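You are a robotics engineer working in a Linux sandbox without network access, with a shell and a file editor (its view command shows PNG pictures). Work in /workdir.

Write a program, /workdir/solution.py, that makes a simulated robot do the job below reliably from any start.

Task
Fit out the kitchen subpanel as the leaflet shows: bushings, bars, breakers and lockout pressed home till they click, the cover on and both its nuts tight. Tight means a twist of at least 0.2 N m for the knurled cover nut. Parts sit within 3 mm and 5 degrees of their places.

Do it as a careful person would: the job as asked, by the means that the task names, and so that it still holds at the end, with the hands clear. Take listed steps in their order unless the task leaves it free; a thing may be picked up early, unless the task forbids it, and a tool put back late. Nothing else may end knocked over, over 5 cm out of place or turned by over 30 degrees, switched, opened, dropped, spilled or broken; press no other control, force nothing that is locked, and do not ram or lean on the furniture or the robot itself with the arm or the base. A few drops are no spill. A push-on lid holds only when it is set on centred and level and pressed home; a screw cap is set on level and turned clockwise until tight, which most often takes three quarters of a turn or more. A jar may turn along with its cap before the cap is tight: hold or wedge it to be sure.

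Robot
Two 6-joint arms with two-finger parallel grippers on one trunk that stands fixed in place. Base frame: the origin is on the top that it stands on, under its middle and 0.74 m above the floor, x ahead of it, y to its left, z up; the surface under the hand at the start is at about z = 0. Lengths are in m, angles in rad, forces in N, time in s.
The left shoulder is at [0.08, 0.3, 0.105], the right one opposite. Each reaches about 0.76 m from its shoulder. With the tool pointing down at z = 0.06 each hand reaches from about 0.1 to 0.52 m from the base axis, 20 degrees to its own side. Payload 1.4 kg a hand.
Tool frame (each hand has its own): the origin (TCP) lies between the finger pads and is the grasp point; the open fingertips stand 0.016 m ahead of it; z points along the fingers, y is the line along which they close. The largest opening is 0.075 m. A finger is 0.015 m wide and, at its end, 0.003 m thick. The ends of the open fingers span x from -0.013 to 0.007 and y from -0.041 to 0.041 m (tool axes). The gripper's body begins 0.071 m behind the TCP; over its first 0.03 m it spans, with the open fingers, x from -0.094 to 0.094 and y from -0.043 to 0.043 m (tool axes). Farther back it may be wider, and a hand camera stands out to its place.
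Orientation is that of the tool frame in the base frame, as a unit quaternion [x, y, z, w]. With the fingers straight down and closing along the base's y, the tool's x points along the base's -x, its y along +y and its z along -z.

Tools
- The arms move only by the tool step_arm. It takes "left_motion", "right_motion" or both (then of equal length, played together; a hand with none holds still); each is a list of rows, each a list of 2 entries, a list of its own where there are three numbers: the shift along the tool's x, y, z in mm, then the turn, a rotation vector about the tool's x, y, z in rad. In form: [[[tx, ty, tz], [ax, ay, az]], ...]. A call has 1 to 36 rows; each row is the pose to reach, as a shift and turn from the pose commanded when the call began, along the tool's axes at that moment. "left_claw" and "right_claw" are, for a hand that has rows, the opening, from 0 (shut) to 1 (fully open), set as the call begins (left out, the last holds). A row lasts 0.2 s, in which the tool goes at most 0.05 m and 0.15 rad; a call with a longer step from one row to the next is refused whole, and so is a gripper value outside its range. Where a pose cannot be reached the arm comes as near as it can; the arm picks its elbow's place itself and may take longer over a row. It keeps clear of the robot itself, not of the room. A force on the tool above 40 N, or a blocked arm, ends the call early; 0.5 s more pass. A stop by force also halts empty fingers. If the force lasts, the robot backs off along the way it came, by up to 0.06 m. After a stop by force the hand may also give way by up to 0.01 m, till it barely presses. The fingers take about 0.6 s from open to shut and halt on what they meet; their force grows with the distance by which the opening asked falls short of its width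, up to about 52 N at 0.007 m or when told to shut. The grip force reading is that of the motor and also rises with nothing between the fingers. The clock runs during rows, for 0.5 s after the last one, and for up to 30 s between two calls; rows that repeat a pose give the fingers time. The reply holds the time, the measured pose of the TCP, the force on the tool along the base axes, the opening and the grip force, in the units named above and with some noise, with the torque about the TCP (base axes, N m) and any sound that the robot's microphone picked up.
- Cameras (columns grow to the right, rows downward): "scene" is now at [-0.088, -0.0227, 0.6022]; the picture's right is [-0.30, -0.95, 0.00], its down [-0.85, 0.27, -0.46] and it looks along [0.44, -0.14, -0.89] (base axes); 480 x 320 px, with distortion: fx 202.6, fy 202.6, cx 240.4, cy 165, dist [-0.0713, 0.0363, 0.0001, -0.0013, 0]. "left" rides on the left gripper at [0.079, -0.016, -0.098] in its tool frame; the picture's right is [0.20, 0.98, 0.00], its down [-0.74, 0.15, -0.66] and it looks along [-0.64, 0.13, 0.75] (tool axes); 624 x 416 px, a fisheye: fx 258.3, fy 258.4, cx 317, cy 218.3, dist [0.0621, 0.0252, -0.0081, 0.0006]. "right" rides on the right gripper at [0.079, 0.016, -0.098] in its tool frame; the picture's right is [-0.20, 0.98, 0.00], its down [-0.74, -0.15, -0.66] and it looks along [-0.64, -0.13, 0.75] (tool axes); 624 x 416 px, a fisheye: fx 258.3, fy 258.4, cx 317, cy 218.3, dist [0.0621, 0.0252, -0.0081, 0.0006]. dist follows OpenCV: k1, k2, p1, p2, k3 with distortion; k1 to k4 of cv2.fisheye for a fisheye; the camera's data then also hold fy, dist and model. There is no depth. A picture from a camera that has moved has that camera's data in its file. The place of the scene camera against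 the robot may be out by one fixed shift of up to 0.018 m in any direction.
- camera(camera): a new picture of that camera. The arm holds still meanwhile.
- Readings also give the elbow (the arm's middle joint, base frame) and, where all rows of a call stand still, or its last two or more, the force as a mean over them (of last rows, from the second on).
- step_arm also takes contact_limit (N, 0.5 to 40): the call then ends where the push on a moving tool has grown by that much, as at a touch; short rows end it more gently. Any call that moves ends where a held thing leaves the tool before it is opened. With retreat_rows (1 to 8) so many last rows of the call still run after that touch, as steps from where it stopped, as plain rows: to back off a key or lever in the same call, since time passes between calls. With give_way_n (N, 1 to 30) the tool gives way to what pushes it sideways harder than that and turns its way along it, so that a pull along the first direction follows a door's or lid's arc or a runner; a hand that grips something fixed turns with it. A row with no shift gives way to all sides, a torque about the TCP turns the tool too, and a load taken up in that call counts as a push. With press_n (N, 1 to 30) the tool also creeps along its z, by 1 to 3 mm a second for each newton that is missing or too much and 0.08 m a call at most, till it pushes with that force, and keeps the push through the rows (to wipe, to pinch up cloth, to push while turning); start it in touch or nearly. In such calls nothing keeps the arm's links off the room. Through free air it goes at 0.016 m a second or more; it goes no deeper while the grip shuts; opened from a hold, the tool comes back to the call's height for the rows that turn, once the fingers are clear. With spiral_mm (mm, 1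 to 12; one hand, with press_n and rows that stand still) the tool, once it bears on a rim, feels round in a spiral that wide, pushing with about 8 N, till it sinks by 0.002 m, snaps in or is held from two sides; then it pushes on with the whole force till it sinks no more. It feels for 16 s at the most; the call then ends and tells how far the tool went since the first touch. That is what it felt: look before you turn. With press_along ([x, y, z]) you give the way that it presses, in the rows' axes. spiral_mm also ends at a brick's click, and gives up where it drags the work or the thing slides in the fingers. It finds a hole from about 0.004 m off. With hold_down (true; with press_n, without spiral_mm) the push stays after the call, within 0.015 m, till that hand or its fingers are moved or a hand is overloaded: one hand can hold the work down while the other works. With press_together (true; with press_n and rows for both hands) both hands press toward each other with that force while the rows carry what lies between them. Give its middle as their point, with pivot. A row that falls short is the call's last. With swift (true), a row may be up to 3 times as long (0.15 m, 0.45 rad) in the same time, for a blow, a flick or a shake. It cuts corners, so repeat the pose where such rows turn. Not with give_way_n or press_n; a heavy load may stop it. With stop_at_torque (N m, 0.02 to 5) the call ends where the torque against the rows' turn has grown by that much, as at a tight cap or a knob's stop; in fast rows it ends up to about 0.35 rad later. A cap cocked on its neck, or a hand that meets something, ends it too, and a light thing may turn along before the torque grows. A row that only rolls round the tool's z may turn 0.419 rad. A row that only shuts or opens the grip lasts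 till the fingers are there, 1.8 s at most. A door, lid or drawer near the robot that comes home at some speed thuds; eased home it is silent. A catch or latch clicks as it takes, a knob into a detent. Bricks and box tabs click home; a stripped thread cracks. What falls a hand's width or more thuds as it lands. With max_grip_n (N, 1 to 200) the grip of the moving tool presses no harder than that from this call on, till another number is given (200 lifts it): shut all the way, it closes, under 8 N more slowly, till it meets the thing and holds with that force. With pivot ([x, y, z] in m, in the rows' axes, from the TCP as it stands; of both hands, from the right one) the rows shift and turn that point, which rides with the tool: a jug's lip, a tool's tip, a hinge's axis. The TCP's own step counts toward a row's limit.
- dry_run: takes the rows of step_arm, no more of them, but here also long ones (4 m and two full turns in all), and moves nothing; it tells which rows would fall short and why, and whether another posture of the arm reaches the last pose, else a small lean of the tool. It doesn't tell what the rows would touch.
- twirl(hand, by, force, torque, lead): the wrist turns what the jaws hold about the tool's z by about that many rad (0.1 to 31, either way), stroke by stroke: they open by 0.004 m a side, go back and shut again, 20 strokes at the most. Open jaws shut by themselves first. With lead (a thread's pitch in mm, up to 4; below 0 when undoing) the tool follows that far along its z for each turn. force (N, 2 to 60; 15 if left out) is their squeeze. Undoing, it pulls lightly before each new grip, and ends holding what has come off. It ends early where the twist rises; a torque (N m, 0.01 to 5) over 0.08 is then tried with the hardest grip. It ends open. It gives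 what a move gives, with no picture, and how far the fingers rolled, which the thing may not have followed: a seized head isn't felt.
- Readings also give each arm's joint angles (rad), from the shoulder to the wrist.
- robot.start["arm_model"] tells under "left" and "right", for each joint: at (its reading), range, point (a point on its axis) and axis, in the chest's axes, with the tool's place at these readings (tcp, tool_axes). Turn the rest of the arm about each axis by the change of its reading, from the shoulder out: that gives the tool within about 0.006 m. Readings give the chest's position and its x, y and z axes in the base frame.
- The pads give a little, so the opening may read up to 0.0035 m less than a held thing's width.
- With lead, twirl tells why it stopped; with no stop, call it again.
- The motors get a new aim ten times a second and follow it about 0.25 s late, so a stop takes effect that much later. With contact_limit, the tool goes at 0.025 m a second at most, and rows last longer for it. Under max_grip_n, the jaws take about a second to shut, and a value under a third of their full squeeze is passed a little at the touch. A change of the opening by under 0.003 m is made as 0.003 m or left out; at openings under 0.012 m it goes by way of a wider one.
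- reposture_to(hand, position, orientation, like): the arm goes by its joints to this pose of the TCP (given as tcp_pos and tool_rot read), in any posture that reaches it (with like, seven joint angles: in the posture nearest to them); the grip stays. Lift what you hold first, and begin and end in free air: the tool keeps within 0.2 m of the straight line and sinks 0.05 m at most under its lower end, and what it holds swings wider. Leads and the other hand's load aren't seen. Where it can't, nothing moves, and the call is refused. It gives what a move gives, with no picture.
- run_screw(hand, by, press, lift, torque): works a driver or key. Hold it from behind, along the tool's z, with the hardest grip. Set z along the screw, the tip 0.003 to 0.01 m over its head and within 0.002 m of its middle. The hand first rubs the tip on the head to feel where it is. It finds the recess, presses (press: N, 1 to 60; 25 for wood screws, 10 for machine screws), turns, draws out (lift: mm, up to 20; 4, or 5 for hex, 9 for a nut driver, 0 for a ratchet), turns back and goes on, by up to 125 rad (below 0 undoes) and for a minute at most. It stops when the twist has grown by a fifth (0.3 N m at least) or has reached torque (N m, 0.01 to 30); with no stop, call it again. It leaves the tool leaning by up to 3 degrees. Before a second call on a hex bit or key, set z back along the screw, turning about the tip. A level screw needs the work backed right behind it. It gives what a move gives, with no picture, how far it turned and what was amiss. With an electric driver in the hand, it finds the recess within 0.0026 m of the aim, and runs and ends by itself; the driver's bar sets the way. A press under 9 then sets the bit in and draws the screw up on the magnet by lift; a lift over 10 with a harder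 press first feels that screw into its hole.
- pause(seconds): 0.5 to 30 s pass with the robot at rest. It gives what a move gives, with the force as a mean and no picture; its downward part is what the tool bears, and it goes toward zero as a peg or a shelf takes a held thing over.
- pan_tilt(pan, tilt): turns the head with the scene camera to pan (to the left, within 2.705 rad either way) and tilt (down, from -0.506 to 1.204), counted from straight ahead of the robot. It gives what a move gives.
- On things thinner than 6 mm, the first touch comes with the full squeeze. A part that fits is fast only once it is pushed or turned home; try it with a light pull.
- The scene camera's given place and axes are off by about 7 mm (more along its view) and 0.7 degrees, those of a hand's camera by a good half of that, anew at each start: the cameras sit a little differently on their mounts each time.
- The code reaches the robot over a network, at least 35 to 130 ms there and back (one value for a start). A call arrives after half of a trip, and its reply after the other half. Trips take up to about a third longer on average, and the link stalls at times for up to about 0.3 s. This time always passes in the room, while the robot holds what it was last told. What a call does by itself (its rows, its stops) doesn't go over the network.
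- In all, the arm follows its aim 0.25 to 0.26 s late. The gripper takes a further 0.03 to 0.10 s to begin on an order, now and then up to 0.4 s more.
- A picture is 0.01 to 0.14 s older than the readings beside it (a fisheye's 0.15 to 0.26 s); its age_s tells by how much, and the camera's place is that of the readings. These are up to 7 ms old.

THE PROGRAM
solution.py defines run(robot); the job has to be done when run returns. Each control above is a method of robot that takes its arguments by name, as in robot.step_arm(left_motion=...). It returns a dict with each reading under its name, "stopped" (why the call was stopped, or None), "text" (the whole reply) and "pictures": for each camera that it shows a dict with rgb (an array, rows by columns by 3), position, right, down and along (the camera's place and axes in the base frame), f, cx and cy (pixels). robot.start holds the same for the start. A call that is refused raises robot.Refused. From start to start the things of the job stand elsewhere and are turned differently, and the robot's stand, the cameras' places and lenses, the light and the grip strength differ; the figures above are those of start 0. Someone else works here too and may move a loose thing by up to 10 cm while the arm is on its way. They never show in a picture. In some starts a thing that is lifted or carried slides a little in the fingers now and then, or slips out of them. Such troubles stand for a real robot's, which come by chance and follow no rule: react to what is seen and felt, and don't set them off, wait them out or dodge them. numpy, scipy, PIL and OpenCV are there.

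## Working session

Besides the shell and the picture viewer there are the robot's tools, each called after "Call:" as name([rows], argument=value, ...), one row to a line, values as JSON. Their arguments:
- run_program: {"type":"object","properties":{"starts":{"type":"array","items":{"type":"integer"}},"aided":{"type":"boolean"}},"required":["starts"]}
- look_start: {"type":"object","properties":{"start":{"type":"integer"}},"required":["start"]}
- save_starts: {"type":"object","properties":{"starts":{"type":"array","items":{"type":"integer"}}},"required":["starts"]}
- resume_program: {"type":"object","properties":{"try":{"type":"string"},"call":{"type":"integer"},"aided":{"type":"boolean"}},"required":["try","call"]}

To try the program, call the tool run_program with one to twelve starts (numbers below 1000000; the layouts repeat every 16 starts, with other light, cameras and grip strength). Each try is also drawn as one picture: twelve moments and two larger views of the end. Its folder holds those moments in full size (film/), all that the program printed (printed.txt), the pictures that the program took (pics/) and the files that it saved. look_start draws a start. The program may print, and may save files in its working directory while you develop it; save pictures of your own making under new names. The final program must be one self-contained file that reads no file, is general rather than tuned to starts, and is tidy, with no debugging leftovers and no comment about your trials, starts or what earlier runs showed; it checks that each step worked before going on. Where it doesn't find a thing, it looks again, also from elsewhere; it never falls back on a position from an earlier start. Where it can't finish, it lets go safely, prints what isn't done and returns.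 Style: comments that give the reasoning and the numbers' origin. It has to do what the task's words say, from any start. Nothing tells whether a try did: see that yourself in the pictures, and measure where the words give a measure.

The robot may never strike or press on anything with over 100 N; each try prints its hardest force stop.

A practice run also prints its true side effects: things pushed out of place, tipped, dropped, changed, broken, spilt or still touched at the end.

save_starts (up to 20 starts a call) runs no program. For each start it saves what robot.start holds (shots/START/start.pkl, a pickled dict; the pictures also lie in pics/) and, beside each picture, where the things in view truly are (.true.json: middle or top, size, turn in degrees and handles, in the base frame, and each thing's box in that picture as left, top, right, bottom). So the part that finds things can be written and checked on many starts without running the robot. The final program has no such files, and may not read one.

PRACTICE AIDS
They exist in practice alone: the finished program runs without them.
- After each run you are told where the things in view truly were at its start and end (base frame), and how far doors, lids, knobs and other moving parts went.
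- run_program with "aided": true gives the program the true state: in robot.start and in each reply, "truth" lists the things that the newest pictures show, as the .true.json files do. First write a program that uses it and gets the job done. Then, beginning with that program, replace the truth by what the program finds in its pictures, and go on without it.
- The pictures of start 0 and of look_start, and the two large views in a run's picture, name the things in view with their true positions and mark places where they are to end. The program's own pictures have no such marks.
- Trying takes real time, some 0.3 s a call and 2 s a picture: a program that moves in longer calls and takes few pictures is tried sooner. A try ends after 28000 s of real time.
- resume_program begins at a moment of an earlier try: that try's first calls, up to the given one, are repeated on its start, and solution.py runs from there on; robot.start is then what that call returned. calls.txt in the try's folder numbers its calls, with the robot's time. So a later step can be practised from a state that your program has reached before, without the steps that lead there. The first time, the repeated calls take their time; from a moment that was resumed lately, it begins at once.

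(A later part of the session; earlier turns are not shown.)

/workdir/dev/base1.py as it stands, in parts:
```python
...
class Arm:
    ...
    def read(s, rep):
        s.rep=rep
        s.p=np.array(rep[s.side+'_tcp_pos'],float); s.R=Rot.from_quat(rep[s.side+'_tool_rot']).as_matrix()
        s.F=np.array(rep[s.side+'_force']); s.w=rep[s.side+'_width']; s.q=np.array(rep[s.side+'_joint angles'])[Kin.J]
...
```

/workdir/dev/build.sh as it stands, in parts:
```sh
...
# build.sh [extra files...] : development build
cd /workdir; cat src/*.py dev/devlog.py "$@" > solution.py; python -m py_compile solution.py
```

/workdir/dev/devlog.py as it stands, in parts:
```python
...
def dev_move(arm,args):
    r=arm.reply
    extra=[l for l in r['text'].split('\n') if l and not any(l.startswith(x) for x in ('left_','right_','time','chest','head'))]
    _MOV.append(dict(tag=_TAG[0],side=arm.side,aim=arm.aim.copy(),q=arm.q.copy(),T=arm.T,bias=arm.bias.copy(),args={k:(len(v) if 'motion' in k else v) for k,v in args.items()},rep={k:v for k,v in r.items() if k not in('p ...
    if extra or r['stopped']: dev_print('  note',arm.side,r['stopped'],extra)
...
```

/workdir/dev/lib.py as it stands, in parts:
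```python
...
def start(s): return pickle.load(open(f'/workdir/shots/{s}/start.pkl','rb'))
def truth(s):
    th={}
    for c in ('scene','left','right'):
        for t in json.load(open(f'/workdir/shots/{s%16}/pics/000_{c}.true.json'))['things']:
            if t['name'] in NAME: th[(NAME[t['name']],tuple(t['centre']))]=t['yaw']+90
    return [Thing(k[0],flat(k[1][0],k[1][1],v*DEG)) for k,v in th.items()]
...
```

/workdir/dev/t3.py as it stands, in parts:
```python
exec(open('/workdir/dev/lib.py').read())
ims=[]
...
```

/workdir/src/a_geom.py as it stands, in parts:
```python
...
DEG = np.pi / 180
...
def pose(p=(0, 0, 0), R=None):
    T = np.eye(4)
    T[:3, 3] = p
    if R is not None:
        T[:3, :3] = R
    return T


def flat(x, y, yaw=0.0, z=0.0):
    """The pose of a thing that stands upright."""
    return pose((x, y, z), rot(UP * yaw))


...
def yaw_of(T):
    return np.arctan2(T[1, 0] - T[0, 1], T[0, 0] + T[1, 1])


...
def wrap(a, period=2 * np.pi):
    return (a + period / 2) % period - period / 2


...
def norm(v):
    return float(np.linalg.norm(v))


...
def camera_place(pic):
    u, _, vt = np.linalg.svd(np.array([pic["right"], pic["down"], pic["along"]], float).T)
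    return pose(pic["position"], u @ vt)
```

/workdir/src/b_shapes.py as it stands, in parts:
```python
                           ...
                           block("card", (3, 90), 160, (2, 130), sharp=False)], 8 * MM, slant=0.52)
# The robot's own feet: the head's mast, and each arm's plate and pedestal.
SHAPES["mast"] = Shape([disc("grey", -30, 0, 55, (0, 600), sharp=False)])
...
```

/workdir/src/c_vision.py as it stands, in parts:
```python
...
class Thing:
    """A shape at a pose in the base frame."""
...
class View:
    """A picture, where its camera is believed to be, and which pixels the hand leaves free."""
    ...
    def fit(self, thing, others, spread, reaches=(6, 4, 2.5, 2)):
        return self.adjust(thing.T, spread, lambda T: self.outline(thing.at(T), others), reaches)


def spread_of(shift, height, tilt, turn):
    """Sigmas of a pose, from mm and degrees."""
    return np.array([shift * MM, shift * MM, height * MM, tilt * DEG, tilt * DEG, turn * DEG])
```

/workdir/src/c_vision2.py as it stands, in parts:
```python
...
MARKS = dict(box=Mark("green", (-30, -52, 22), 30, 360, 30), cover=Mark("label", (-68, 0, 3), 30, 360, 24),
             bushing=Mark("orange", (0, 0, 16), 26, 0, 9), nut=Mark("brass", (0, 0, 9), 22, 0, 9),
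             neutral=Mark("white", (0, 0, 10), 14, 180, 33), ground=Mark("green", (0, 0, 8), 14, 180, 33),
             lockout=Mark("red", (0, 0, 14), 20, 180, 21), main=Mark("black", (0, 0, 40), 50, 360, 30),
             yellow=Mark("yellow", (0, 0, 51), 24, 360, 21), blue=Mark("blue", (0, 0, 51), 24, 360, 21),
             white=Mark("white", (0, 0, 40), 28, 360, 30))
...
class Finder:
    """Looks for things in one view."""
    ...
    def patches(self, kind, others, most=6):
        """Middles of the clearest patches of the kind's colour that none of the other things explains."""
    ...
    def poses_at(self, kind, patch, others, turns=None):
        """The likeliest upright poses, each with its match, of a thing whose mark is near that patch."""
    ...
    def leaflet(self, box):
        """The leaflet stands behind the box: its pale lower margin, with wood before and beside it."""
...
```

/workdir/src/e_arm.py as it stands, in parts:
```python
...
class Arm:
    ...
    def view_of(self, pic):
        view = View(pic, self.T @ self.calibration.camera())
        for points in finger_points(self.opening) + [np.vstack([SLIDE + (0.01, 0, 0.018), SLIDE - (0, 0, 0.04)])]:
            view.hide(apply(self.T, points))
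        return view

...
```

View /workdir/tmp/a.png

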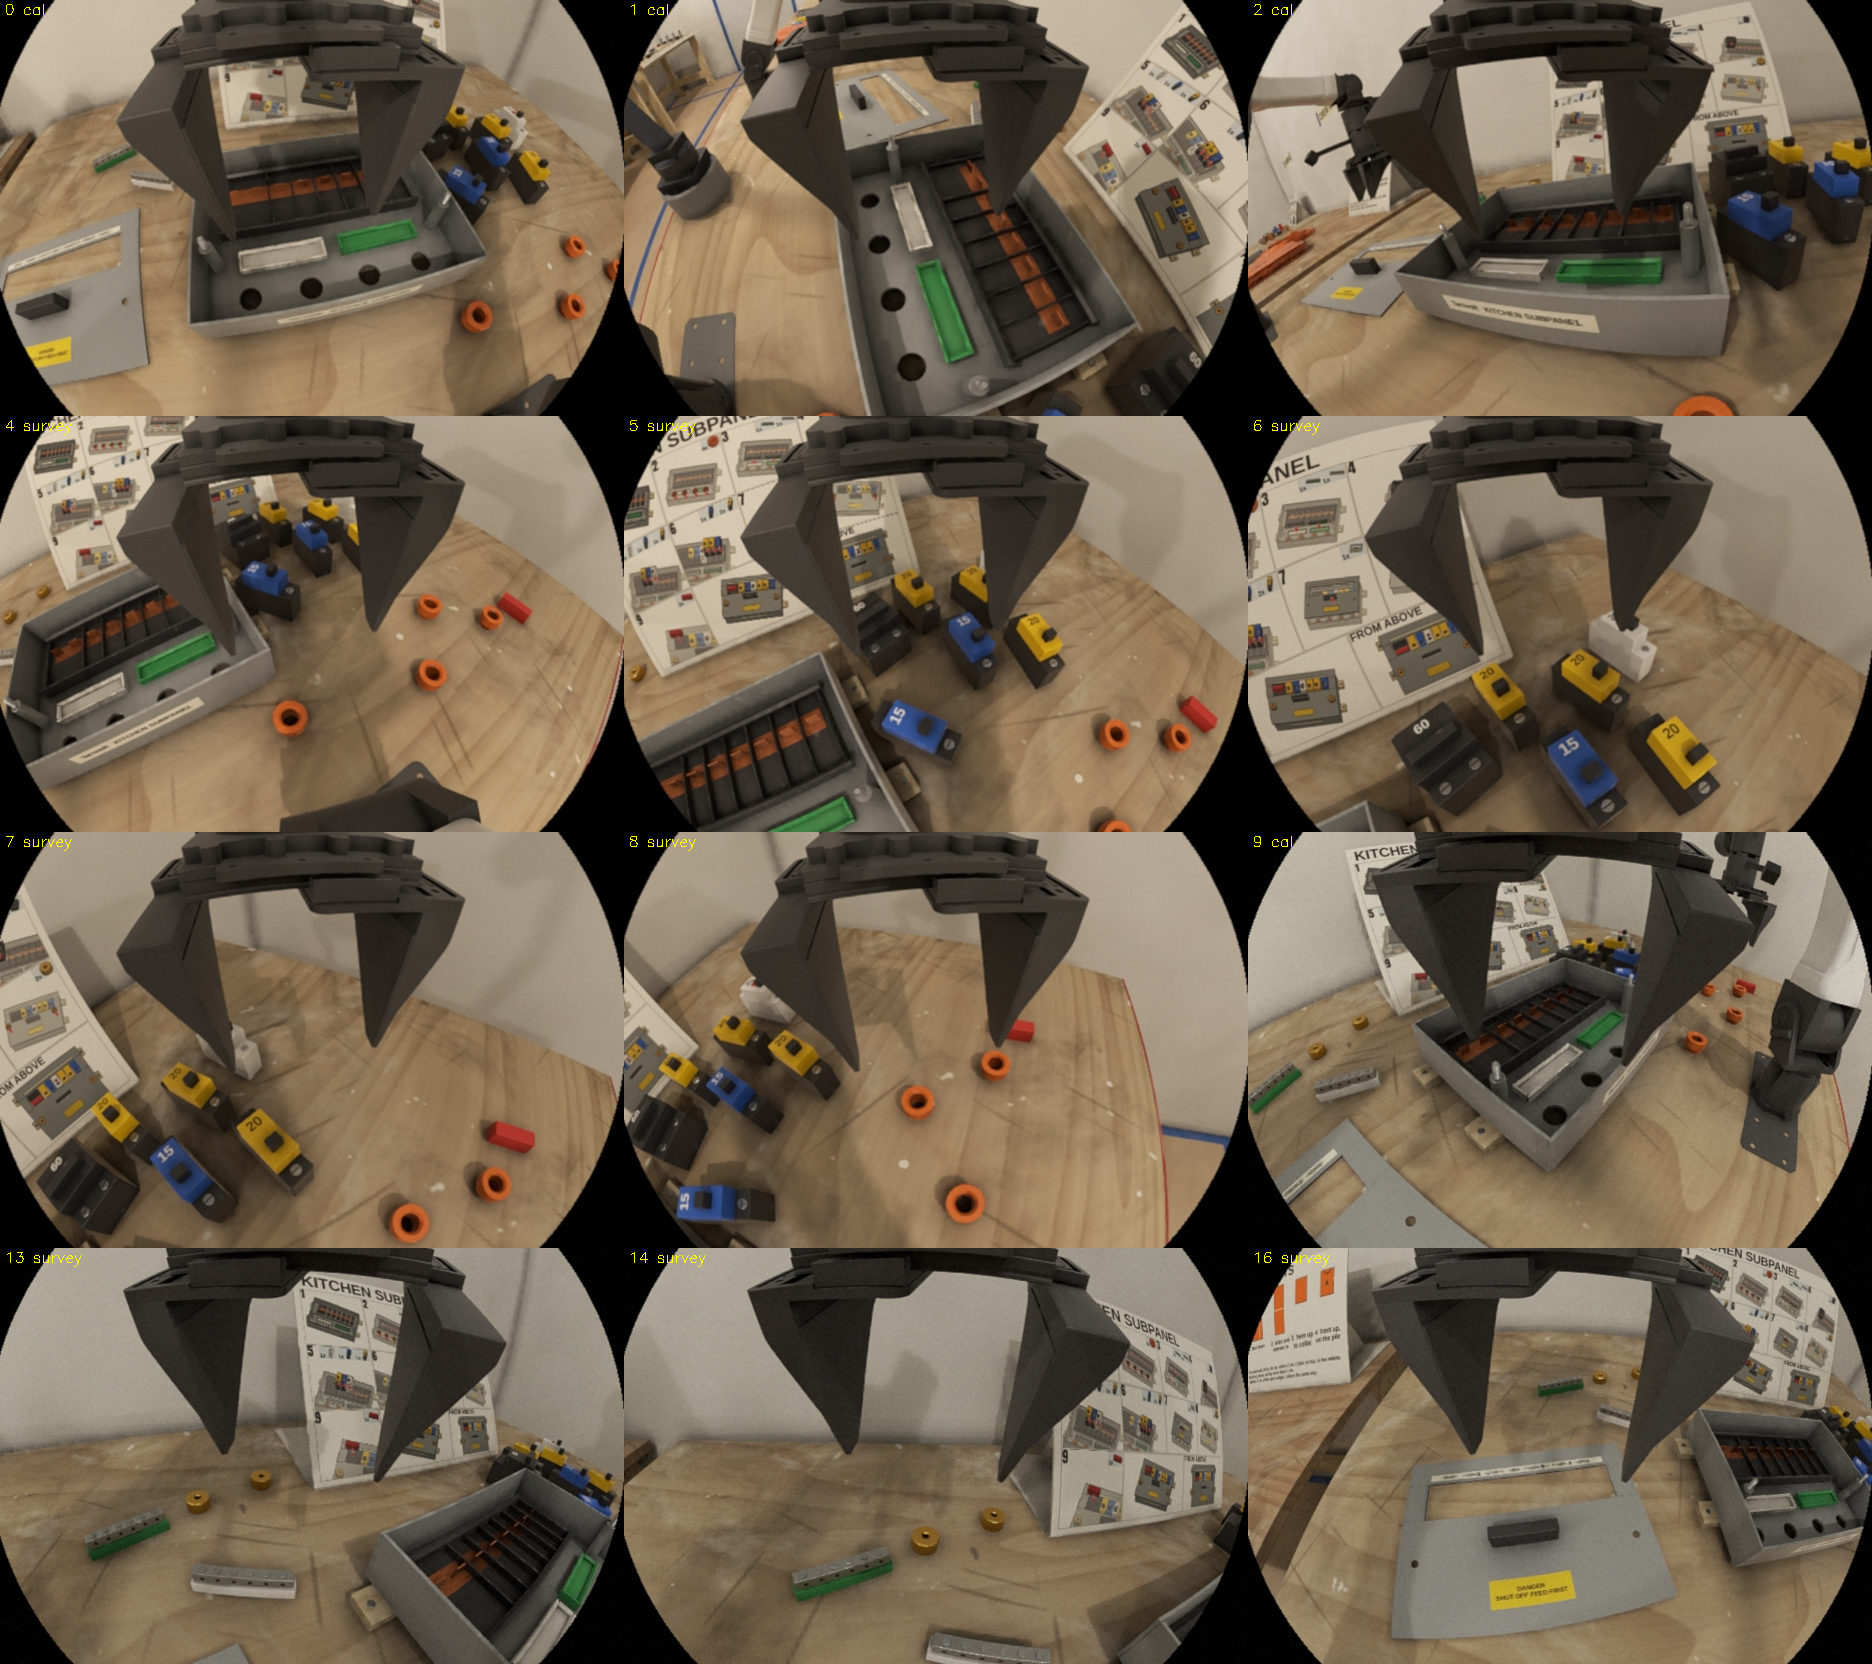

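```bash
cd /workdir && python - <<'EOF'
import re
p='dev/devlog.py'; s=open(p).read()
s=s.replace("for x in ('left_','right_','time','chest','head'))]","for x in ('left_','right_','time','chest','head','left joints allow','right joints allow'))]")
open(p,'w').write(s)
EOF
cat >> dev/lib.py <<'EOF'
class FakeRobot:
    def __init__(self,st): self.start=st
def dev_picture(*a): pass
def dev_print(*a): print(*a)
def dev_tag(*a): pass
def dev_move(*a): pass
def load(run):
    d=glob.glob(f'/workdir/runs/{run}')[0]
    return pickle.load(open(d+'/log.pkl','rb')),pickle.load(open(d+'/mov.pkl','rb')),pickle.load(open(d+'/start.pkl','rb'))
def view_from(arms,e,cal=None):
    a=arms[e['side']]; a.q=e['q']; a.opening=e['w']; a.calibration.values=e['cal'] if cal is None else cal
    return a.view_of(e['pic'])
EOF
cat > dev/t5.py <<'EOF'
exec(open('/workdir/dev/lib.py').read())
for s in map(int,sys.argv[1:]):
    log,mov,st=load(f'007_start{s}'); arms={k:Arm(FakeRobot(st),k) for k in ('left','right')}
    p=st['pictures']['scene']; v=View(p,camera_place(p)); F=Finder(v)
    sc,T=max((c for patch in F.patches('box',[],3) for c in F.poses_at('box',patch,[],np.arange(-36,37,6)*DEG)),key=lambda c:c[0])
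    T=v.fit(Thing('box',T),[],spread_of(15,2,0.7,5),(4,3,2,2)).T; box=Thing('box',flat(*T[:2,3],yaw_of(T)))
    leaf=Thing('leaflet',F.leaflet(box)[1]); fixed=[box,leaf,Thing('mast',np.eye(4))]+[Thing('pedestal',pose(a.chain.base)) for a in arms.values()]
    tr=truth(s)
    for i,e in enumerate(log):
        if e['name']!='survey': continue
        v=view_from(arms,e); t0=time.time(); F=Finder(v); found=[]
        print('---',s,i)
        for kind in ('yellow','blue','white','main','bushing','lockout','cover','ground','neutral','nut'):
            for patch in F.patches(kind,fixed+found):
                r=[]
                for sc,T in F.poses_at(kind,patch,fixed+found):
                    if sc<0.05: continue
                    f=v.fit(Thing(kind,T),fixed+found,spread_of(6,3,1,10)); r.append((f.share,sc,f))
                if not r: continue
                sh,sc,f=max(r,key=lambda a:a[0]+a[1]*0.5)
                near=min([t for t in tr if t.kind==kind],key=lambda t:norm(t.T[:2,3]-f.T[:2,3]),default=None)
                d=(f.T[:3,3]-near.T[:3,3])*1000 if near else f.T[:3,3]*1000; dy=wrap(yaw_of(f.T)-yaw_of(near.T),(MARKS[kind].period or 1e-3)*DEG)/DEG if near else 0
                print(f"{kind:8s} {'OK ' if norm(d)<45 else 'BAD'} d={d.round(0)} yaw {dy:6.1f} match {sc:.2f} share {sh:.2f} n {f.count} dist {norm(f.T[:3,3]-v.place[:3,3]):.2f}",[(round(a[0],2),round(float(a[1]),2)) for a in r] if len(r)>1 else '')
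                if sh>0.5 and sc>0.2: found.append(Thing(kind,f.T))
        print('time',round(time.time()-t0,1))
EOF
python dev/t5.py 7
```

```text
--- 7 4
blue     OK  d=[-13.  12.  -1.] yaw    0.6 match 0.27 share 0.82 n 230 dist 0.33 [(0.82, 0.27), (0.72, 0.24), (0.73, 0.21)]
blue     OK  d=[-11.  11.  -1.] yaw    0.8 match 0.18 share 0.78 n 220 dist 0.40 [(0.78, 0.18), (0.69, 0.17), (0.69, 0.11)]
blue     OK  d=[-10.  11.  -1.] yaw    1.1 match 0.15 share 0.77 n 220 dist 0.40 [(0.69, 0.16), (0.77, 0.15), (0.23, 0.09)]
white    BAD d=[309. 686.   1.] yaw  -86.3 match 0.40 share 0.25 n 122 dist 0.80 [(0.25, 0.4), (0.25, 0.36), (0.26, 0.35)]
white    BAD d=[309. 659.   2.] yaw  -88.4 match 0.27 share 0.23 n 137 dist 0.78 [(0.23, 0.27), (0.22, 0.26), (0.23, 0.26)]
white    BAD d=[326. 696.  -5.] yaw  -85.1 match 0.49 share 0.25 n 123 dist 0.82 [(0.25, 0.49), (0.24, 0.48), (0.21, 0.47)]
white    BAD d=[-439. -241.   11.] yaw   -4.0 match 0.10 share 0.33 n 89 dist 0.60 [(0.33, 0.1), (0.0, 0.1), (0.0, 0.08)]
white    BAD d=[325. 646.  -3.] yaw  100.0 match 0.36 share 0.25 n 101 dist 0.79 [(0.25, 0.36), (0.24, 0.34), (0.24, 0.34)]
white    BAD d=[260. 572.  -0.] yaw -167.6 match 0.21 share 0.30 n 10 dist 0.71 [(0.3, 0.21), (0.17, 0.19), (0.0, 0.17)]
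main     OK  d=[20. -2.  3.] yaw  177.9 match 0.27 share 0.34 n 99 dist 0.45 [(0.34, 0.27), (0.21, 0.26), (0.34, 0.25)]
bushing  OK  d=[-11.   4.  -2.] yaw   -0.0 match 0.31 share 0.87 n 95 dist 0.39 
bushing  OK  d=[-12.   7.  -2.] yaw   -0.0 match 0.37 share 0.95 n 93 dist 0.35 
bushing  OK  d=[-13.   8.  -1.] yaw    0.0 match 0.45 share 0.90 n 93 dist 0.29 
bushing  OK  d=[-15.  10.  -1.] yaw    0.0 match 0.60 share 0.92 n 84 dist 0.25 
lockout  BAD d=[ 122. -653.    0.] yaw    0.0 match 0.43 share 1.00 n 77 dist 0.44 [(1.0, 0.43), (1.0, 0.38), (1.0, 0.34)]
lockout  BAD d=[ 137. -645.    1.] yaw    0.0 match 0.47 share 0.49 n 43 dist 0.43 [(0.0, 0.51), (0.49, 0.47), (0.0, 0.42)]
lockout  BAD d=[ 122. -656.   -2.] yaw    0.0 match 0.44 share 0.00 n 1 dist 0.44 [(0.0, 0.44), (0.0, 0.41), (0.0, 0.3)]
neutral  BAD d=[323.  92.  -7.] yaw   29.7 match 0.46 share 0.34 n 103 dist 0.83 [(0.06, 0.47), (0.34, 0.46), (0.31, 0.45)]
neutral  BAD d=[315.  70.  -4.] yaw   25.2 match 0.41 share 0.31 n 105 dist 0.81 [(0.31, 0.41), (0.32, 0.4), (0.31, 0.37)]
neutral  BAD d=[318.   7.  -4.] yaw   28.6 match 0.43 share 0.30 n 73 dist 0.79 [(0.3, 0.43), (0.3, 0.42), (0.28, 0.38)]
neutral  BAD d=[-39. -25.   1.] yaw    0.1 match 0.42 share 0.96 n 25 dist 0.49 [(0.96, 0.42), (0.28, 0.32), (0.96, 0.31)]
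neutral  BAD d=[   7. -621.   -2.] yaw   88.5 match 0.16 share 0.30 n 37 dist 0.53 [(0.0, 0.2), (0.25, 0.17), (0.3, 0.16)]
neutral  BAD d=[313.  95.  -4.] yaw   26.4 match 0.43 share 0.33 n 99 dist 0.82 [(0.3, 0.45), (0.33, 0.43), (0.33, 0.42)]
nut      OK  d=[-20.  17.  -2.] yaw   -0.0 match 0.11 share 0.93 n 58 dist 0.60 
nut      OK  d=[-24.  14.  -0.] yaw   -0.0 match 0.08 share 0.92 n 51 dist 0.62 
time 3.5
--- 7 5
yellow   OK  d=[-14.  15.  -0.] yaw   -0.8 match 0.06 share 0.81 n 121 dist 0.35 [(0.79, 0.07), (0.44, 0.06), (0.81, 0.06)]
yellow   OK  d=[-14.  16.  -2.] yaw    0.8 match 0.08 share 0.73 n 228 dist 0.34 [(0.24, 0.08), (0.73, 0.08), (0.17, 0.06)]
yellow   OK  d=[-13.  11.  -2.] yaw    0.9 match 0.09 share 0.92 n 226 dist 0.32 
yellow   OK  d=[-13.  12.  -2.] yaw    0.9 match 0.09 share 0.92 n 226 dist 0.32 
blue     OK  d=[-14.  14.  -1.] yaw    1.4 match 0.24 share 0.71 n 241 dist 0.30 [(0.71, 0.24), (0.61, 0.2), (0.71, 0.17)]
blue     OK  d=[-15.  14.  -0.] yaw    1.3 match 0.28 share 0.62 n 202 dist 0.26 [(0.62, 0.28), (0.51, 0.21)]
blue     OK  d=[-14.  13.  -1.] yaw    0.4 match 0.25 share 0.84 n 144 dist 0.30 [(0.84, 0.25), (0.47, 0.22), (0.19, 0.16)]
white    BAD d=[ -31. -237.    7.] yaw    1.5 match 0.07 share 0.22 n 133 dist 0.58 [(0.22, 0.07), (0.19, 0.06), (0.19, 0.06)]
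white    BAD d=[-308. -231.    5.] yaw  -34.6 match 0.11 share 0.04 n 116 dist 0.56 [(0.04, 0.11), (0.03, 0.09), (0.0, 0.07)]
main     OK  d=[-14.  16.  -1.] yaw    1.3 match 0.32 share 0.81 n 208 dist 0.32 [(0.28, 0.33), (0.21, 0.33), (0.81, 0.32)]
bushing  OK  d=[-13.   8.  -2.] yaw   -0.0 match 0.35 share 0.82 n 94 dist 0.38 
bushing  OK  d=[-14.   9.  -3.] yaw    0.0 match 0.43 share 0.87 n 92 dist 0.32 
bushing  OK  d=[-13.   6.  -3.] yaw    0.0 match 0.30 share 0.00 n 0 dist 0.38 
bushing  OK  d=[-14.   6.  -7.] yaw    0.0 match 0.10 share 0.00 n 0 dist 0.33 
bushing  OK  d=[-14.  11.  -0.] yaw   -0.0 match 0.17 share 0.77 n 26 dist 0.30 
lockout  BAD d=[ 121. -651.   -1.] yaw    0.0 match 0.57 share 1.00 n 76 dist 0.42 [(1.0, 0.57), (1.0, 0.49)]
lockout  BAD d=[ 113. -652.   -1.] yaw    0.0 match 0.37 share 0.89 n 38 dist 0.43 [(0.0, 0.49), (0.0, 0.38), (0.89, 0.37)]
lockout  BAD d=[ 122. -648.    1.] yaw    0.0 match 0.44 share 1.00 n 50 dist 0.42 [(0.0, 0.46), (1.0, 0.44), (1.0, 0.36)]
neutral  BAD d=[  77. -435.    0.] yaw   10.6 match 0.39 share 0.47 n 47 dist 0.39 [(0.0, 0.5), (0.38, 0.48), (0.47, 0.39)]
neutral  BAD d=[  89. -298.    1.] yaw   18.5 match 0.58 share 0.37 n 30 dist 0.40 
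nut      OK  d=[-23.  16.  -2.] yaw    0.0 match 0.13 share 0.97 n 60 dist 0.53 
nut      BAD d=[-128. -520.   -1.] yaw   -0.0 match 0.07 share 0.26 n 68 dist 0.39 
nut      BAD d=[ -85. -426.    1.] yaw   -0.0 match 0.12 share 0.32 n 72 dist 0.38 
nut      BAD d=[ -81. -436.   -0.] yaw    0.0 match 0.05 share 0.28 n 72 dist 0.39 
time 3.8
--- 7 6
yellow   OK  d=[-13.  14.  -1.] yaw    1.1 match 0.18 share 0.68 n 238 dist 0.27 [(0.68, 0.18), (0.62, 0.08), (0.37, 0.06)]
yellow   OK  d=[-13.  11.  -2.] yaw    0.7 match 0.24 share 0.90 n 223 dist 0.25 [(0.9, 0.24), (0.75, 0.13), (0.32, 0.1)]
yellow   OK  d=[-14.  14.  -1.] yaw    1.0 match 0.13 share 0.68 n 238 dist 0.27 [(0.68, 0.13), (0.7, 0.06)]
yellow   OK  d=[-13.  11.  -2.] yaw    0.7 match 0.24 share 0.91 n 223 dist 0.25 [(0.91, 0.24), (0.42, 0.14), (0.73, 0.13)]
blue     OK  d=[-14.  14.  -1.] yaw    1.2 match 0.32 share 0.59 n 219 dist 0.24 [(0.59, 0.32), (0.47, 0.22)]
white    BAD d=[ 275. -234.    5.] yaw  176.6 match 0.17 share 0.45 n 56 dist 0.63 [(0.45, 0.17), (0.42, 0.17), (0.4, 0.16)]
white    BAD d=[ -14. -224.    0.] yaw    6.6 match 0.09 share 0.01 n 155 dist 0.48 [(0.01, 0.09), (0.01, 0.06)]
white    OK  d=[-14.  18.   1.] yaw    2.9 match 0.47 share 0.54 n 171 dist 0.31 [(0.54, 0.47), (0.49, 0.44), (0.36, 0.4)]
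white    BAD d=[ 308. -220.    1.] yaw   34.4 match 0.41 share 0.14 n 77 dist 0.64 [(0.14, 0.41), (0.13, 0.39), (0.15, 0.37)]
main     OK  d=[-14.  15.  -4.] yaw    1.1 match 0.44 share 0.86 n 251 dist 0.26 [(0.86, 0.44), (0.72, 0.39), (0.15, 0.33)]
neutral  BAD d=[ 327. -619.   -4.] yaw   24.5 match 0.31 share 0.41 n 97 dist 0.55 [(0.41, 0.31), (0.41, 0.27), (0.42, 0.27)]
neutral  BAD d=[ 334. -809.   -5.] yaw   21.6 match 0.36 share 0.38 n 103 dist 0.64 [(0.38, 0.36), (0.36, 0.34), (0.14, 0.31)]
neutral  BAD d=[ 337. -782.   -7.] yaw   20.2 match 0.29 share 0.46 n 103 dist 0.63 [(0.38, 0.37), (0.4, 0.34), (0.46, 0.29)]
neutral  BAD d=[ 337. -766.   -7.] yaw   20.4 match 0.28 share 0.47 n 103 dist 0.62 [(0.45, 0.31), (0.44, 0.3), (0.47, 0.28)]
neutral  BAD d=[  73. -422.   -1.] yaw   19.2 match 0.52 share 0.35 n 74 dist 0.31 [(0.35, 0.52), (0.27, 0.37)]
time 3.5
--- 7 7
yellow   OK  d=[-13.  14.  -0.] yaw    0.6 match 0.25 share 0.75 n 181 dist 0.26 [(0.75, 0.25), (0.62, 0.13)]
yellow   OK  d=[-13.  15.  -1.] yaw -179.6 match 0.15 share 0.53 n 30 dist 0.26 [(0.0, 0.24), (0.53, 0.15)]
yellow   OK  d=[-14.  15.  -2.] yaw    0.8 match 0.10 share 0.79 n 131 dist 0.32 [(0.79, 0.1), (0.41, 0.09)]
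yellow   OK  d=[-13.  15.  -2.] yaw    1.0 match 0.07 share 0.70 n 225 dist 0.30 
blue     OK  d=[-13.  14.  -2.] yaw    1.6 match 0.27 share 0.87 n 142 dist 0.27 [(0.87, 0.27), (0.75, 0.21)]
blue     OK  d=[-14.  12.  -2.] yaw -171.4 match 0.24 share 0.20 n 61 dist 0.27 [(0.0, 0.29), (0.2, 0.24)]
white    BAD d=[ 141. -236.    7.] yaw   -1.4 match 0.17 share 0.55 n 65 dist 0.55 [(0.18, 0.18), (0.2, 0.17), (0.55, 0.17)]
white    BAD d=[315.  -1.   6.] yaw  -95.8 match 0.11 share 0.53 n 32 dist 0.58 [(0.15, 0.11), (0.53, 0.11), (0.44, 0.11)]
white    BAD d=[339.  32.  -5.] yaw  -95.6 match 0.31 share 0.31 n 103 dist 0.60 [(0.25, 0.36), (0.15, 0.34), (0.31, 0.31)]
white    BAD d=[ 153. -237.    6.] yaw   -2.3 match 0.14 share 0.51 n 59 dist 0.56 [(0.51, 0.14), (0.51, 0.14), (0.07, 0.13)]
white    BAD d=[ 118. -223.   -0.] yaw -127.9 match 0.15 share 0.24 n 76 dist 0.53 [(0.21, 0.15), (0.24, 0.15), (0.15, 0.13)]
white    OK  d=[-12.  15.  -0.] yaw    0.5 match 0.19 share 0.64 n 105 dist 0.33 [(0.64, 0.19), (0.51, 0.18), (0.63, 0.15)]
main     OK  d=[-13.  16.  -3.] yaw    1.1 match 0.39 share 0.85 n 207 dist 0.32 [(0.85, 0.39), (0.23, 0.37), (0.21, 0.33)]
bushing  OK  d=[-12.   9.  -1.] yaw   -0.0 match 0.44 share 0.77 n 93 dist 0.29 
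bushing  OK  d=[-13.  10.  -2.] yaw   -0.0 match 0.45 share 0.89 n 85 dist 0.26 
lockout  BAD d=[ 121. -650.   -0.] yaw    0.0 match 0.63 share 1.00 n 80 dist 0.33 
lockout  BAD d=[ 121. -650.   -0.] yaw    0.0 match 0.53 share 1.00 n 80 dist 0.33 [(1.0, 0.53), (1.0, 0.45)]
neutral  BAD d=[ -21. -624.   -2.] yaw   69.3 match 0.44 share 0.43 n 21 dist 0.33 [(0.43, 0.44), (0.31, 0.31)]
neutral  BAD d=[ 331. -598.   -6.] yaw   21.1 match 0.38 share 0.51 n 89 dist 0.60 [(0.51, 0.38), (0.12, 0.36), (0.52, 0.33)]
neutral  BAD d=[ -20. -635.   -1.] yaw  -87.1 match 0.43 share 0.28 n 89 dist 0.34 
neutral  BAD d=[ -25. -628.   -1.] yaw   83.4 match 0.44 share 0.35 n 20 dist 0.33 
neutral  BAD d=[  75. -476.   -2.] yaw   13.0 match 0.39 share 0.29 n 65 dist 0.37 [(0.29, 0.39), (0.15, 0.25)]
neutral  BAD d=[  66. -386.   -2.] yaw   18.9 match 0.61 share 0.50 n 56 dist 0.38 [(0.0, 0.63), (0.0, 0.63), (0.5, 0.61)]
nut      BAD d=[-125. -485.    0.] yaw   -0.0 match 0.08 share 0.38 n 72 dist 0.33 
time 3.3
--- 7 8
blue     OK  d=[-14.  13.  -1.] yaw    2.1 match 0.09 share 0.95 n 163 dist 0.32 [(0.83, 0.1), (0.95, 0.09)]
blue     OK  d=[-16.  13.  -2.] yaw    1.3 match 0.12 share 0.88 n 142 dist 0.30 [(0.64, 0.13), (0.88, 0.12)]
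blue     OK  d=[-16.  13.  -2.] yaw    1.3 match 0.09 share 0.88 n 138 dist 0.30 [(0.75, 0.11), (0.88, 0.09)]
white    BAD d=[313.  -1.   3.] yaw  -95.4 match 0.25 share 0.26 n 119 dist 0.68 [(0.26, 0.25), (0.26, 0.23), (0.23, 0.22)]
white    BAD d=[329.  -5.  -3.] yaw   85.7 match 0.34 share 0.25 n 125 dist 0.70 [(0.22, 0.34), (0.25, 0.34), (0.22, 0.33)]
white    OK  d=[-14.  13.  -1.] yaw    0.1 match 0.29 share 0.61 n 101 dist 0.41 [(0.48, 0.32), (0.61, 0.29), (0.47, 0.28)]
main     OK  d=[ 3. 20.  1.] yaw -177.7 match 0.32 share 0.43 n 129 dist 0.39 [(0.43, 0.32), (0.35, 0.31), (0.41, 0.3)]
bushing  OK  d=[-14.  10.  -2.] yaw    0.0 match 0.51 share 0.99 n 87 dist 0.26 
bushing  OK  d=[-13.   8.  -1.] yaw    0.0 match 0.40 share 0.92 n 90 dist 0.29 
bushing  OK  d=[-15.  10.  -0.] yaw    0.0 match 0.38 share 0.93 n 59 dist 0.24 
bushing  OK  d=[-14.   4.  -7.] yaw    0.0 match 0.09 share 0.00 n 0 dist 0.29 
lockout  BAD d=[ 119. -652.   -2.] yaw    0.0 match 0.23 share 1.00 n 35 dist 0.33 [(1.0, 0.23), (1.0, 0.21), (1.0, 0.2)]
neutral  BAD d=[ 324. -706.   -4.] yaw   22.1 match 0.44 share 0.30 n 105 dist 0.72 [(0.3, 0.45), (0.3, 0.44), (0.32, 0.39)]
neutral  BAD d=[ 323. -640.   -5.] yaw   21.2 match 0.43 share 0.29 n 110 dist 0.70 [(0.26, 0.46), (0.29, 0.43), (0.27, 0.41)]
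neutral  BAD d=[ 325. -709.   -4.] yaw   25.2 match 0.46 share 0.33 n 101 dist 0.72 [(0.33, 0.46), (0.3, 0.45), (0.27, 0.39)]
neutral  BAD d=[  77. -509.    1.] yaw   83.8 match 0.15 share 0.43 n 70 dist 0.46 [(0.21, 0.2), (0.43, 0.15)]
neutral  BAD d=[ 323. -587.   -5.] yaw   25.0 match 0.31 share 0.28 n 121 dist 0.69 [(0.23, 0.34), (0.28, 0.31), (0.18, 0.29)]
neutral  BAD d=[  62. -419.    1.] yaw   45.4 match 0.26 share 0.42 n 65 dist 0.44 [(0.3, 0.34), (0.38, 0.33), (0.42, 0.26)]
nut      BAD d=[-215. -508.   -1.] yaw    0.0 match 0.10 share 0.45 n 73 dist 0.35 
nut      BAD d=[-216. -508.    0.] yaw    0.0 match 0.08 share 0.44 n 73 dist 0.35 
nut      BAD d=[-103. -499.    0.] yaw    0.0 match 0.07 share 0.47 n 73 dist 0.43 
time 3.8
--- 7 13
yellow   BAD d=[-57.  -7.   3.] yaw -111.0 match 0.06 share 0.32 n 142 dist 0.56 
yellow   BAD d=[-24.  54.   5.] yaw -112.8 match 0.06 share 0.50 n 88 dist 0.56 
yellow   BAD d=[-20.  42.   1.] yaw    8.6 match 0.06 share 0.59 n 95 dist 0.58 [(0.59, 0.06), (0.59, 0.06), (0.4, 0.06)]
yellow   BAD d=[-14.  49.   2.] yaw -175.9 match 0.10 share 0.55 n 137 dist 0.58 [(0.48, 0.1), (0.55, 0.1), (0.34, 0.09)]
blue     OK  d=[-15.  41.   2.] yaw    3.8 match 0.28 share 0.72 n 133 dist 0.52 [(0.72, 0.28), (0.6, 0.28), (0.52, 0.26)]
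blue     BAD d=[-13.  46.   4.] yaw    9.0 match 0.27 share 0.68 n 73 dist 0.52 [(0.19, 0.33), (0.61, 0.31), (0.68, 0.27)]
blue     OK  d=[-33.  16.  -1.] yaw  156.5 match 0.20 share 0.59 n 27 dist 0.46 [(0.56, 0.25), (0.42, 0.21), (0.59, 0.2)]
blue     OK  d=[-8. 33. -6.] yaw  -92.3 match 0.25 share 0.23 n 13 dist 0.53 [(0.23, 0.25), (0.0, 0.24), (0.09, 0.22)]
white    BAD d=[ -12. -216.   -8.] yaw -129.4 match 0.36 share 0.40 n 96 dist 0.90 [(0.4, 0.36), (0.4, 0.33), (0.36, 0.32)]
white    BAD d=[  -9. -195.   -4.] yaw   66.5 match 0.29 share 0.43 n 96 dist 0.88 [(0.31, 0.3), (0.25, 0.29), (0.43, 0.29)]
white    BAD d=[293. 970.   3.] yaw  128.0 match 0.20 share 0.12 n 109 dist 0.56 [(0.11, 0.2), (0.12, 0.2), (0.1, 0.19)]
white    BAD d=[  20. -152.    1.] yaw  174.6 match 0.17 share 0.39 n 66 dist 0.84 [(0.35, 0.19), (0.35, 0.18), (0.39, 0.17)]
white    BAD d=[  29. -172.   -4.] yaw -165.6 match 0.28 share 0.40 n 55 dist 0.87 [(0.37, 0.28), (0.4, 0.28), (0.4, 0.26)]
white    BAD d=[315. 906.   1.] yaw   89.0 match 0.29 share 0.19 n 154 dist 0.55 [(0.19, 0.29), (0.2, 0.26), (0.2, 0.26)]
main     OK  d=[-18.  21.  -3.] yaw  178.7 match 0.16 share 0.53 n 124 dist 0.48 [(0.37, 0.18), (0.53, 0.16), (0.38, 0.15)]
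main     OK  d=[-14.  37.  -1.] yaw  -90.5 match 0.14 share 0.46 n 121 dist 0.47 [(0.38, 0.16), (0.43, 0.16), (0.46, 0.14)]
ground   OK  d=[-22.  16.  -2.] yaw    0.1 match 0.20 share 0.98 n 140 dist 0.28 
ground   OK  d=[-22.  17.  -2.] yaw    0.1 match 0.14 share 0.98 n 140 dist 0.28 
neutral  BAD d=[  21. -803.   -1.] yaw  -64.2 match 0.25 share 0.46 n 99 dist 0.87 [(0.35, 0.27), (0.28, 0.25), (0.46, 0.25)]
neutral  BAD d=[ -19. -846.   -4.] yaw  -34.4 match 0.41 share 0.32 n 108 dist 0.90 [(0.26, 0.41), (0.32, 0.41), (0.26, 0.37)]
neutral  BAD d=[  63. -834.   -2.] yaw   64.4 match 0.43 share 0.43 n 90 dist 0.91 [(0.43, 0.43), (0.35, 0.42), (0.4, 0.41)]
neutral  BAD d=[318. 391.  -4.] yaw   16.9 match 0.37 share 0.36 n 70 dist 0.61 [(0.31, 0.43), (0.34, 0.37), (0.36, 0.37)]
neutral  BAD d=[315. 173.  -4.] yaw   27.3 match 0.31 share 0.36 n 101 dist 0.51 [(0.28, 0.38), (0.36, 0.31), (0.32, 0.3)]
neutral  BAD d=[311. 355.  -2.] yaw   23.0 match 0.41 share 0.35 n 104 dist 0.58 [(0.35, 0.41), (0.35, 0.3), (0.1, 0.3)]
nut      OK  d=[-17.  17.  -6.] yaw    0.0 match 0.24 share 0.99 n 73 dist 0.30 
time 5.1
--- 7 14
white    BAD d=[309. 955.   4.] yaw   90.1 match 0.22 share 0.19 n 161 dist 0.49 [(0.19, 0.22), (0.19, 0.22), (0.2, 0.2)]
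white    BAD d=[312. 830.   2.] yaw   89.3 match 0.32 share 0.21 n 121 dist 0.44 [(0.21, 0.32), (0.2, 0.31), (0.19, 0.3)]
white    BAD d=[313. 617.   3.] yaw  -97.2 match 0.27 share 0.19 n 139 dist 0.43 [(0.19, 0.27), (0.2, 0.22), (0.2, 0.22)]
white    BAD d=[321. 535.  -0.] yaw   88.2 match 0.41 share 0.23 n 141 dist 0.46 [(0.23, 0.41), (0.22, 0.4), (0.22, 0.36)]
white    BAD d=[323. 919.  -3.] yaw  -90.7 match 0.34 share 0.19 n 159 dist 0.48 [(0.19, 0.34), (0.19, 0.33), (0.18, 0.31)]
white    BAD d=[ 299. 1076.   -4.] yaw  -53.6 match 0.30 share 0.21 n 123 dist 0.55 [(0.13, 0.31), (0.11, 0.3), (0.21, 0.3)]
ground   OK  d=[-22.  16.  -3.] yaw    0.8 match 0.27 share 0.80 n 172 dist 0.23 
neutral  BAD d=[312. -12.  -2.] yaw   20.6 match 0.49 share 0.51 n 102 dist 0.44 [(0.51, 0.49), (0.34, 0.4), (0.5, 0.39)]
neutral  BAD d=[314. -93.  -2.] yaw   22.7 match 0.54 share 0.39 n 87 dist 0.46 [(0.39, 0.54), (0.4, 0.45), (0.37, 0.43)]
neutral  BAD d=[311. 378.  -2.] yaw   20.1 match 0.39 share 0.37 n 105 dist 0.52 [(0.37, 0.39), (0.31, 0.34), (0.11, 0.32)]
neutral  BAD d=[312.  -4.  -1.] yaw   26.0 match 0.58 share 0.41 n 86 dist 0.43 [(0.41, 0.58), (0.11, 0.45), (0.2, 0.43)]
neutral  BAD d=[309. 296.  -1.] yaw   23.6 match 0.40 share 0.34 n 106 dist 0.48 [(0.34, 0.4), (0.36, 0.34), (0.36, 0.31)]
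neutral  BAD d=[310. 197.  -1.] yaw   21.9 match 0.46 share 0.31 n 95 dist 0.44 [(0.31, 0.46), (0.29, 0.4), (0.13, 0.38)]
nut      OK  d=[-17.  15.  -6.] yaw   -0.0 match 0.32 share 0.99 n 72 dist 0.26 
nut      OK  d=[-16.  14.  -6.] yaw   -0.0 match 0.23 share 0.99 n 73 dist 0.30 
time 1.7
--- 7 15
white    BAD d=[ 317. 1021.   -3.] yaw  -90.9 match 0.40 share 0.26 n 117 dist 0.58 [(0.25, 0.42), (0.26, 0.41), (0.26, 0.4)]
white    BAD d=[306. 610.   1.] yaw   87.3 match 0.28 share 0.22 n 140 dist 0.51 [(0.21, 0.29), (0.22, 0.28), (0.22, 0.28)]
white    BAD d=[306. 579.   2.] yaw   90.3 match 0.37 share 0.21 n 139 dist 0.52 [(0.21, 0.37), (0.19, 0.36), (0.22, 0.34)]
white    BAD d=[311. 582.  -1.] yaw   89.7 match 0.43 share 0.20 n 158 dist 0.52 [(0.2, 0.43), (0.2, 0.41), (0.2, 0.4)]
white    BAD d=[ 315. 1015.   -2.] yaw   89.8 match 0.42 share 0.26 n 114 dist 0.57 [(0.26, 0.43), (0.26, 0.42), (0.25, 0.41)]
white    BAD d=[ 286. 1081.   -2.] yaw   -8.2 match 0.28 share 0.20 n 147 dist 0.59 [(0.14, 0.29), (0.2, 0.29), (0.2, 0.28)]
main     OK  d=[-18.  27.  -3.] yaw -177.9 match 0.05 share 0.78 n 64 dist 0.56 [(0.63, 0.07), (0.7, 0.05), (0.78, 0.05)]
ground   OK  d=[-23.  18.  -5.] yaw    0.4 match 0.17 share 0.96 n 141 dist 0.29 
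ground   OK  d=[-23.  18.  -5.] yaw    0.4 match 0.20 share 0.96 n 141 dist 0.29 
neutral  BAD d=[303.   8.  -2.] yaw   22.1 match 0.48 share 0.34 n 101 dist 0.50 [(0.34, 0.48), (0.35, 0.38), (0.34, 0.35)]
neutral  BAD d=[306. 387.  -2.] yaw   24.1 match 0.51 share 0.39 n 101 dist 0.57 [(0.39, 0.51), (0.38, 0.45), (0.18, 0.43)]
neutral  BAD d=[264. 455.  -4.] yaw  -68.4 match 0.37 share 0.29 n 106 dist 0.57 [(0.29, 0.37), (0.24, 0.35), (0.23, 0.35)]
neutral  BAD d=[302.   9.  -2.] yaw   22.1 match 0.49 share 0.33 n 101 dist 0.50 [(0.33, 0.49), (0.31, 0.4), (0.35, 0.38)]
neutral  BAD d=[304. -48.  -3.] yaw   25.6 match 0.50 share 0.33 n 96 dist 0.52 [(0.33, 0.5), (0.3, 0.41), (0.33, 0.39)]
neutral  BAD d=[308. 148.  -4.] yaw   20.8 match 0.51 share 0.49 n 99 dist 0.50 [(0.49, 0.51), (0.49, 0.43), (0.44, 0.43)]
nut      OK  d=[-21.  18.  -6.] yaw    0.0 match 0.21 share 0.95 n 73 dist 0.33 
time 1.7
--- 7 16
yellow   BAD d=[-281.  609.    1.] yaw   98.1 match 0.12 share 0.28 n 180 dist 0.26 [(0.2, 0.14), (0.28, 0.12), (0.09, 0.09)]
yellow   BAD d=[-281.  609.    1.] yaw   98.2 match 0.12 share 0.28 n 180 dist 0.26 [(0.2, 0.13), (0.28, 0.12), (0.08, 0.11)]
white    BAD d=[ 261. -166.   -9.] yaw  -16.2 match 0.45 share 0.42 n 71 dist 1.10 [(0.4, 0.46), (0.33, 0.45), (0.42, 0.45)]
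white    BAD d=[ 226. -145.   -4.] yaw -175.2 match 0.50 share 0.50 n 66 dist 1.06 [(0.5, 0.5), (0.46, 0.5), (0.36, 0.49)]
white    BAD d=[ 235. -147.   -4.] yaw   -6.1 match 0.49 share 0.51 n 68 dist 1.07 [(0.41, 0.51), (0.46, 0.5), (0.51, 0.49)]
white    BAD d=[278. 845.   5.] yaw  -96.8 match 0.23 share 1.00 n 33 dist 0.64 [(1.0, 0.23), (0.84, 0.23), (0.94, 0.22)]
white    BAD d=[ 244. -113.    3.] yaw   27.8 match 0.44 share 0.38 n 26 dist 1.05 [(0.38, 0.44), (0.22, 0.43), (0.3, 0.39)]
white    BAD d=[272. 822.   7.] yaw  -97.1 match 0.13 share 0.83 n 30 dist 0.63 [(0.83, 0.13), (0.11, 0.13), (0.81, 0.11)]
main     BAD d=[-41.  49.  -4.] yaw   13.1 match 0.14 share 0.65 n 62 dist 0.61 [(0.32, 0.17), (0.48, 0.16), (0.65, 0.14)]
cover    OK  d=[-27.  16.  -4.] yaw    0.3 match 0.60 share 0.99 n 870 dist 0.29 
cover    OK  d=[-27.  16.  -4.] yaw    0.2 match 0.61 share 0.99 n 357 dist 0.29 
neutral  BAD d=[282.  86.  -4.] yaw   16.9 match 0.47 share 0.43 n 98 dist 0.65 [(0.32, 0.57), (0.32, 0.49), (0.43, 0.47)]
neutral  BAD d=[290. 188.  -2.] yaw   -4.7 match 0.54 share 0.40 n 43 dist 0.66 [(0.32, 0.65), (0.4, 0.54), (0.32, 0.53)]
neutral  BAD d=[274. -43.  -1.] yaw   22.8 match 0.65 share 0.71 n 76 dist 0.66 [(0.71, 0.65), (0.64, 0.53)]
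neutral  BAD d=[  52. -251.    1.] yaw   35.6 match 0.50 share 0.27 n 67 dist 0.57 [(0.27, 0.5), (0.18, 0.36)]
neutral  BAD d=[278. -48.  -1.] yaw   32.8 match 0.56 share 1.00 n 16 dist 0.66 [(0.0, 0.69), (0.47, 0.58), (1.0, 0.56)]
neutral  BAD d=[278.   6.  -3.] yaw   23.3 match 0.60 share 0.95 n 37 dist 0.65 [(0.95, 0.6), (0.98, 0.51), (0.43, 0.47)]
nut      BAD d=[-129. -473.   -1.] yaw   -0.0 match 0.06 share 0.57 n 53 dist 0.76 
nut      BAD d=[-129. -473.   -1.] yaw   -0.0 match 0.06 share 0.58 n 53 dist 0.76 
time 4.2/workdir/src/b_shapes.py:84: RuntimeWarning: divide by zero encountered in scalar divide
  for a in np.arctan2(v[1], v[0]) + np.array([-1, 1]) * np.arccos(min(1, r / norm(v))):
```

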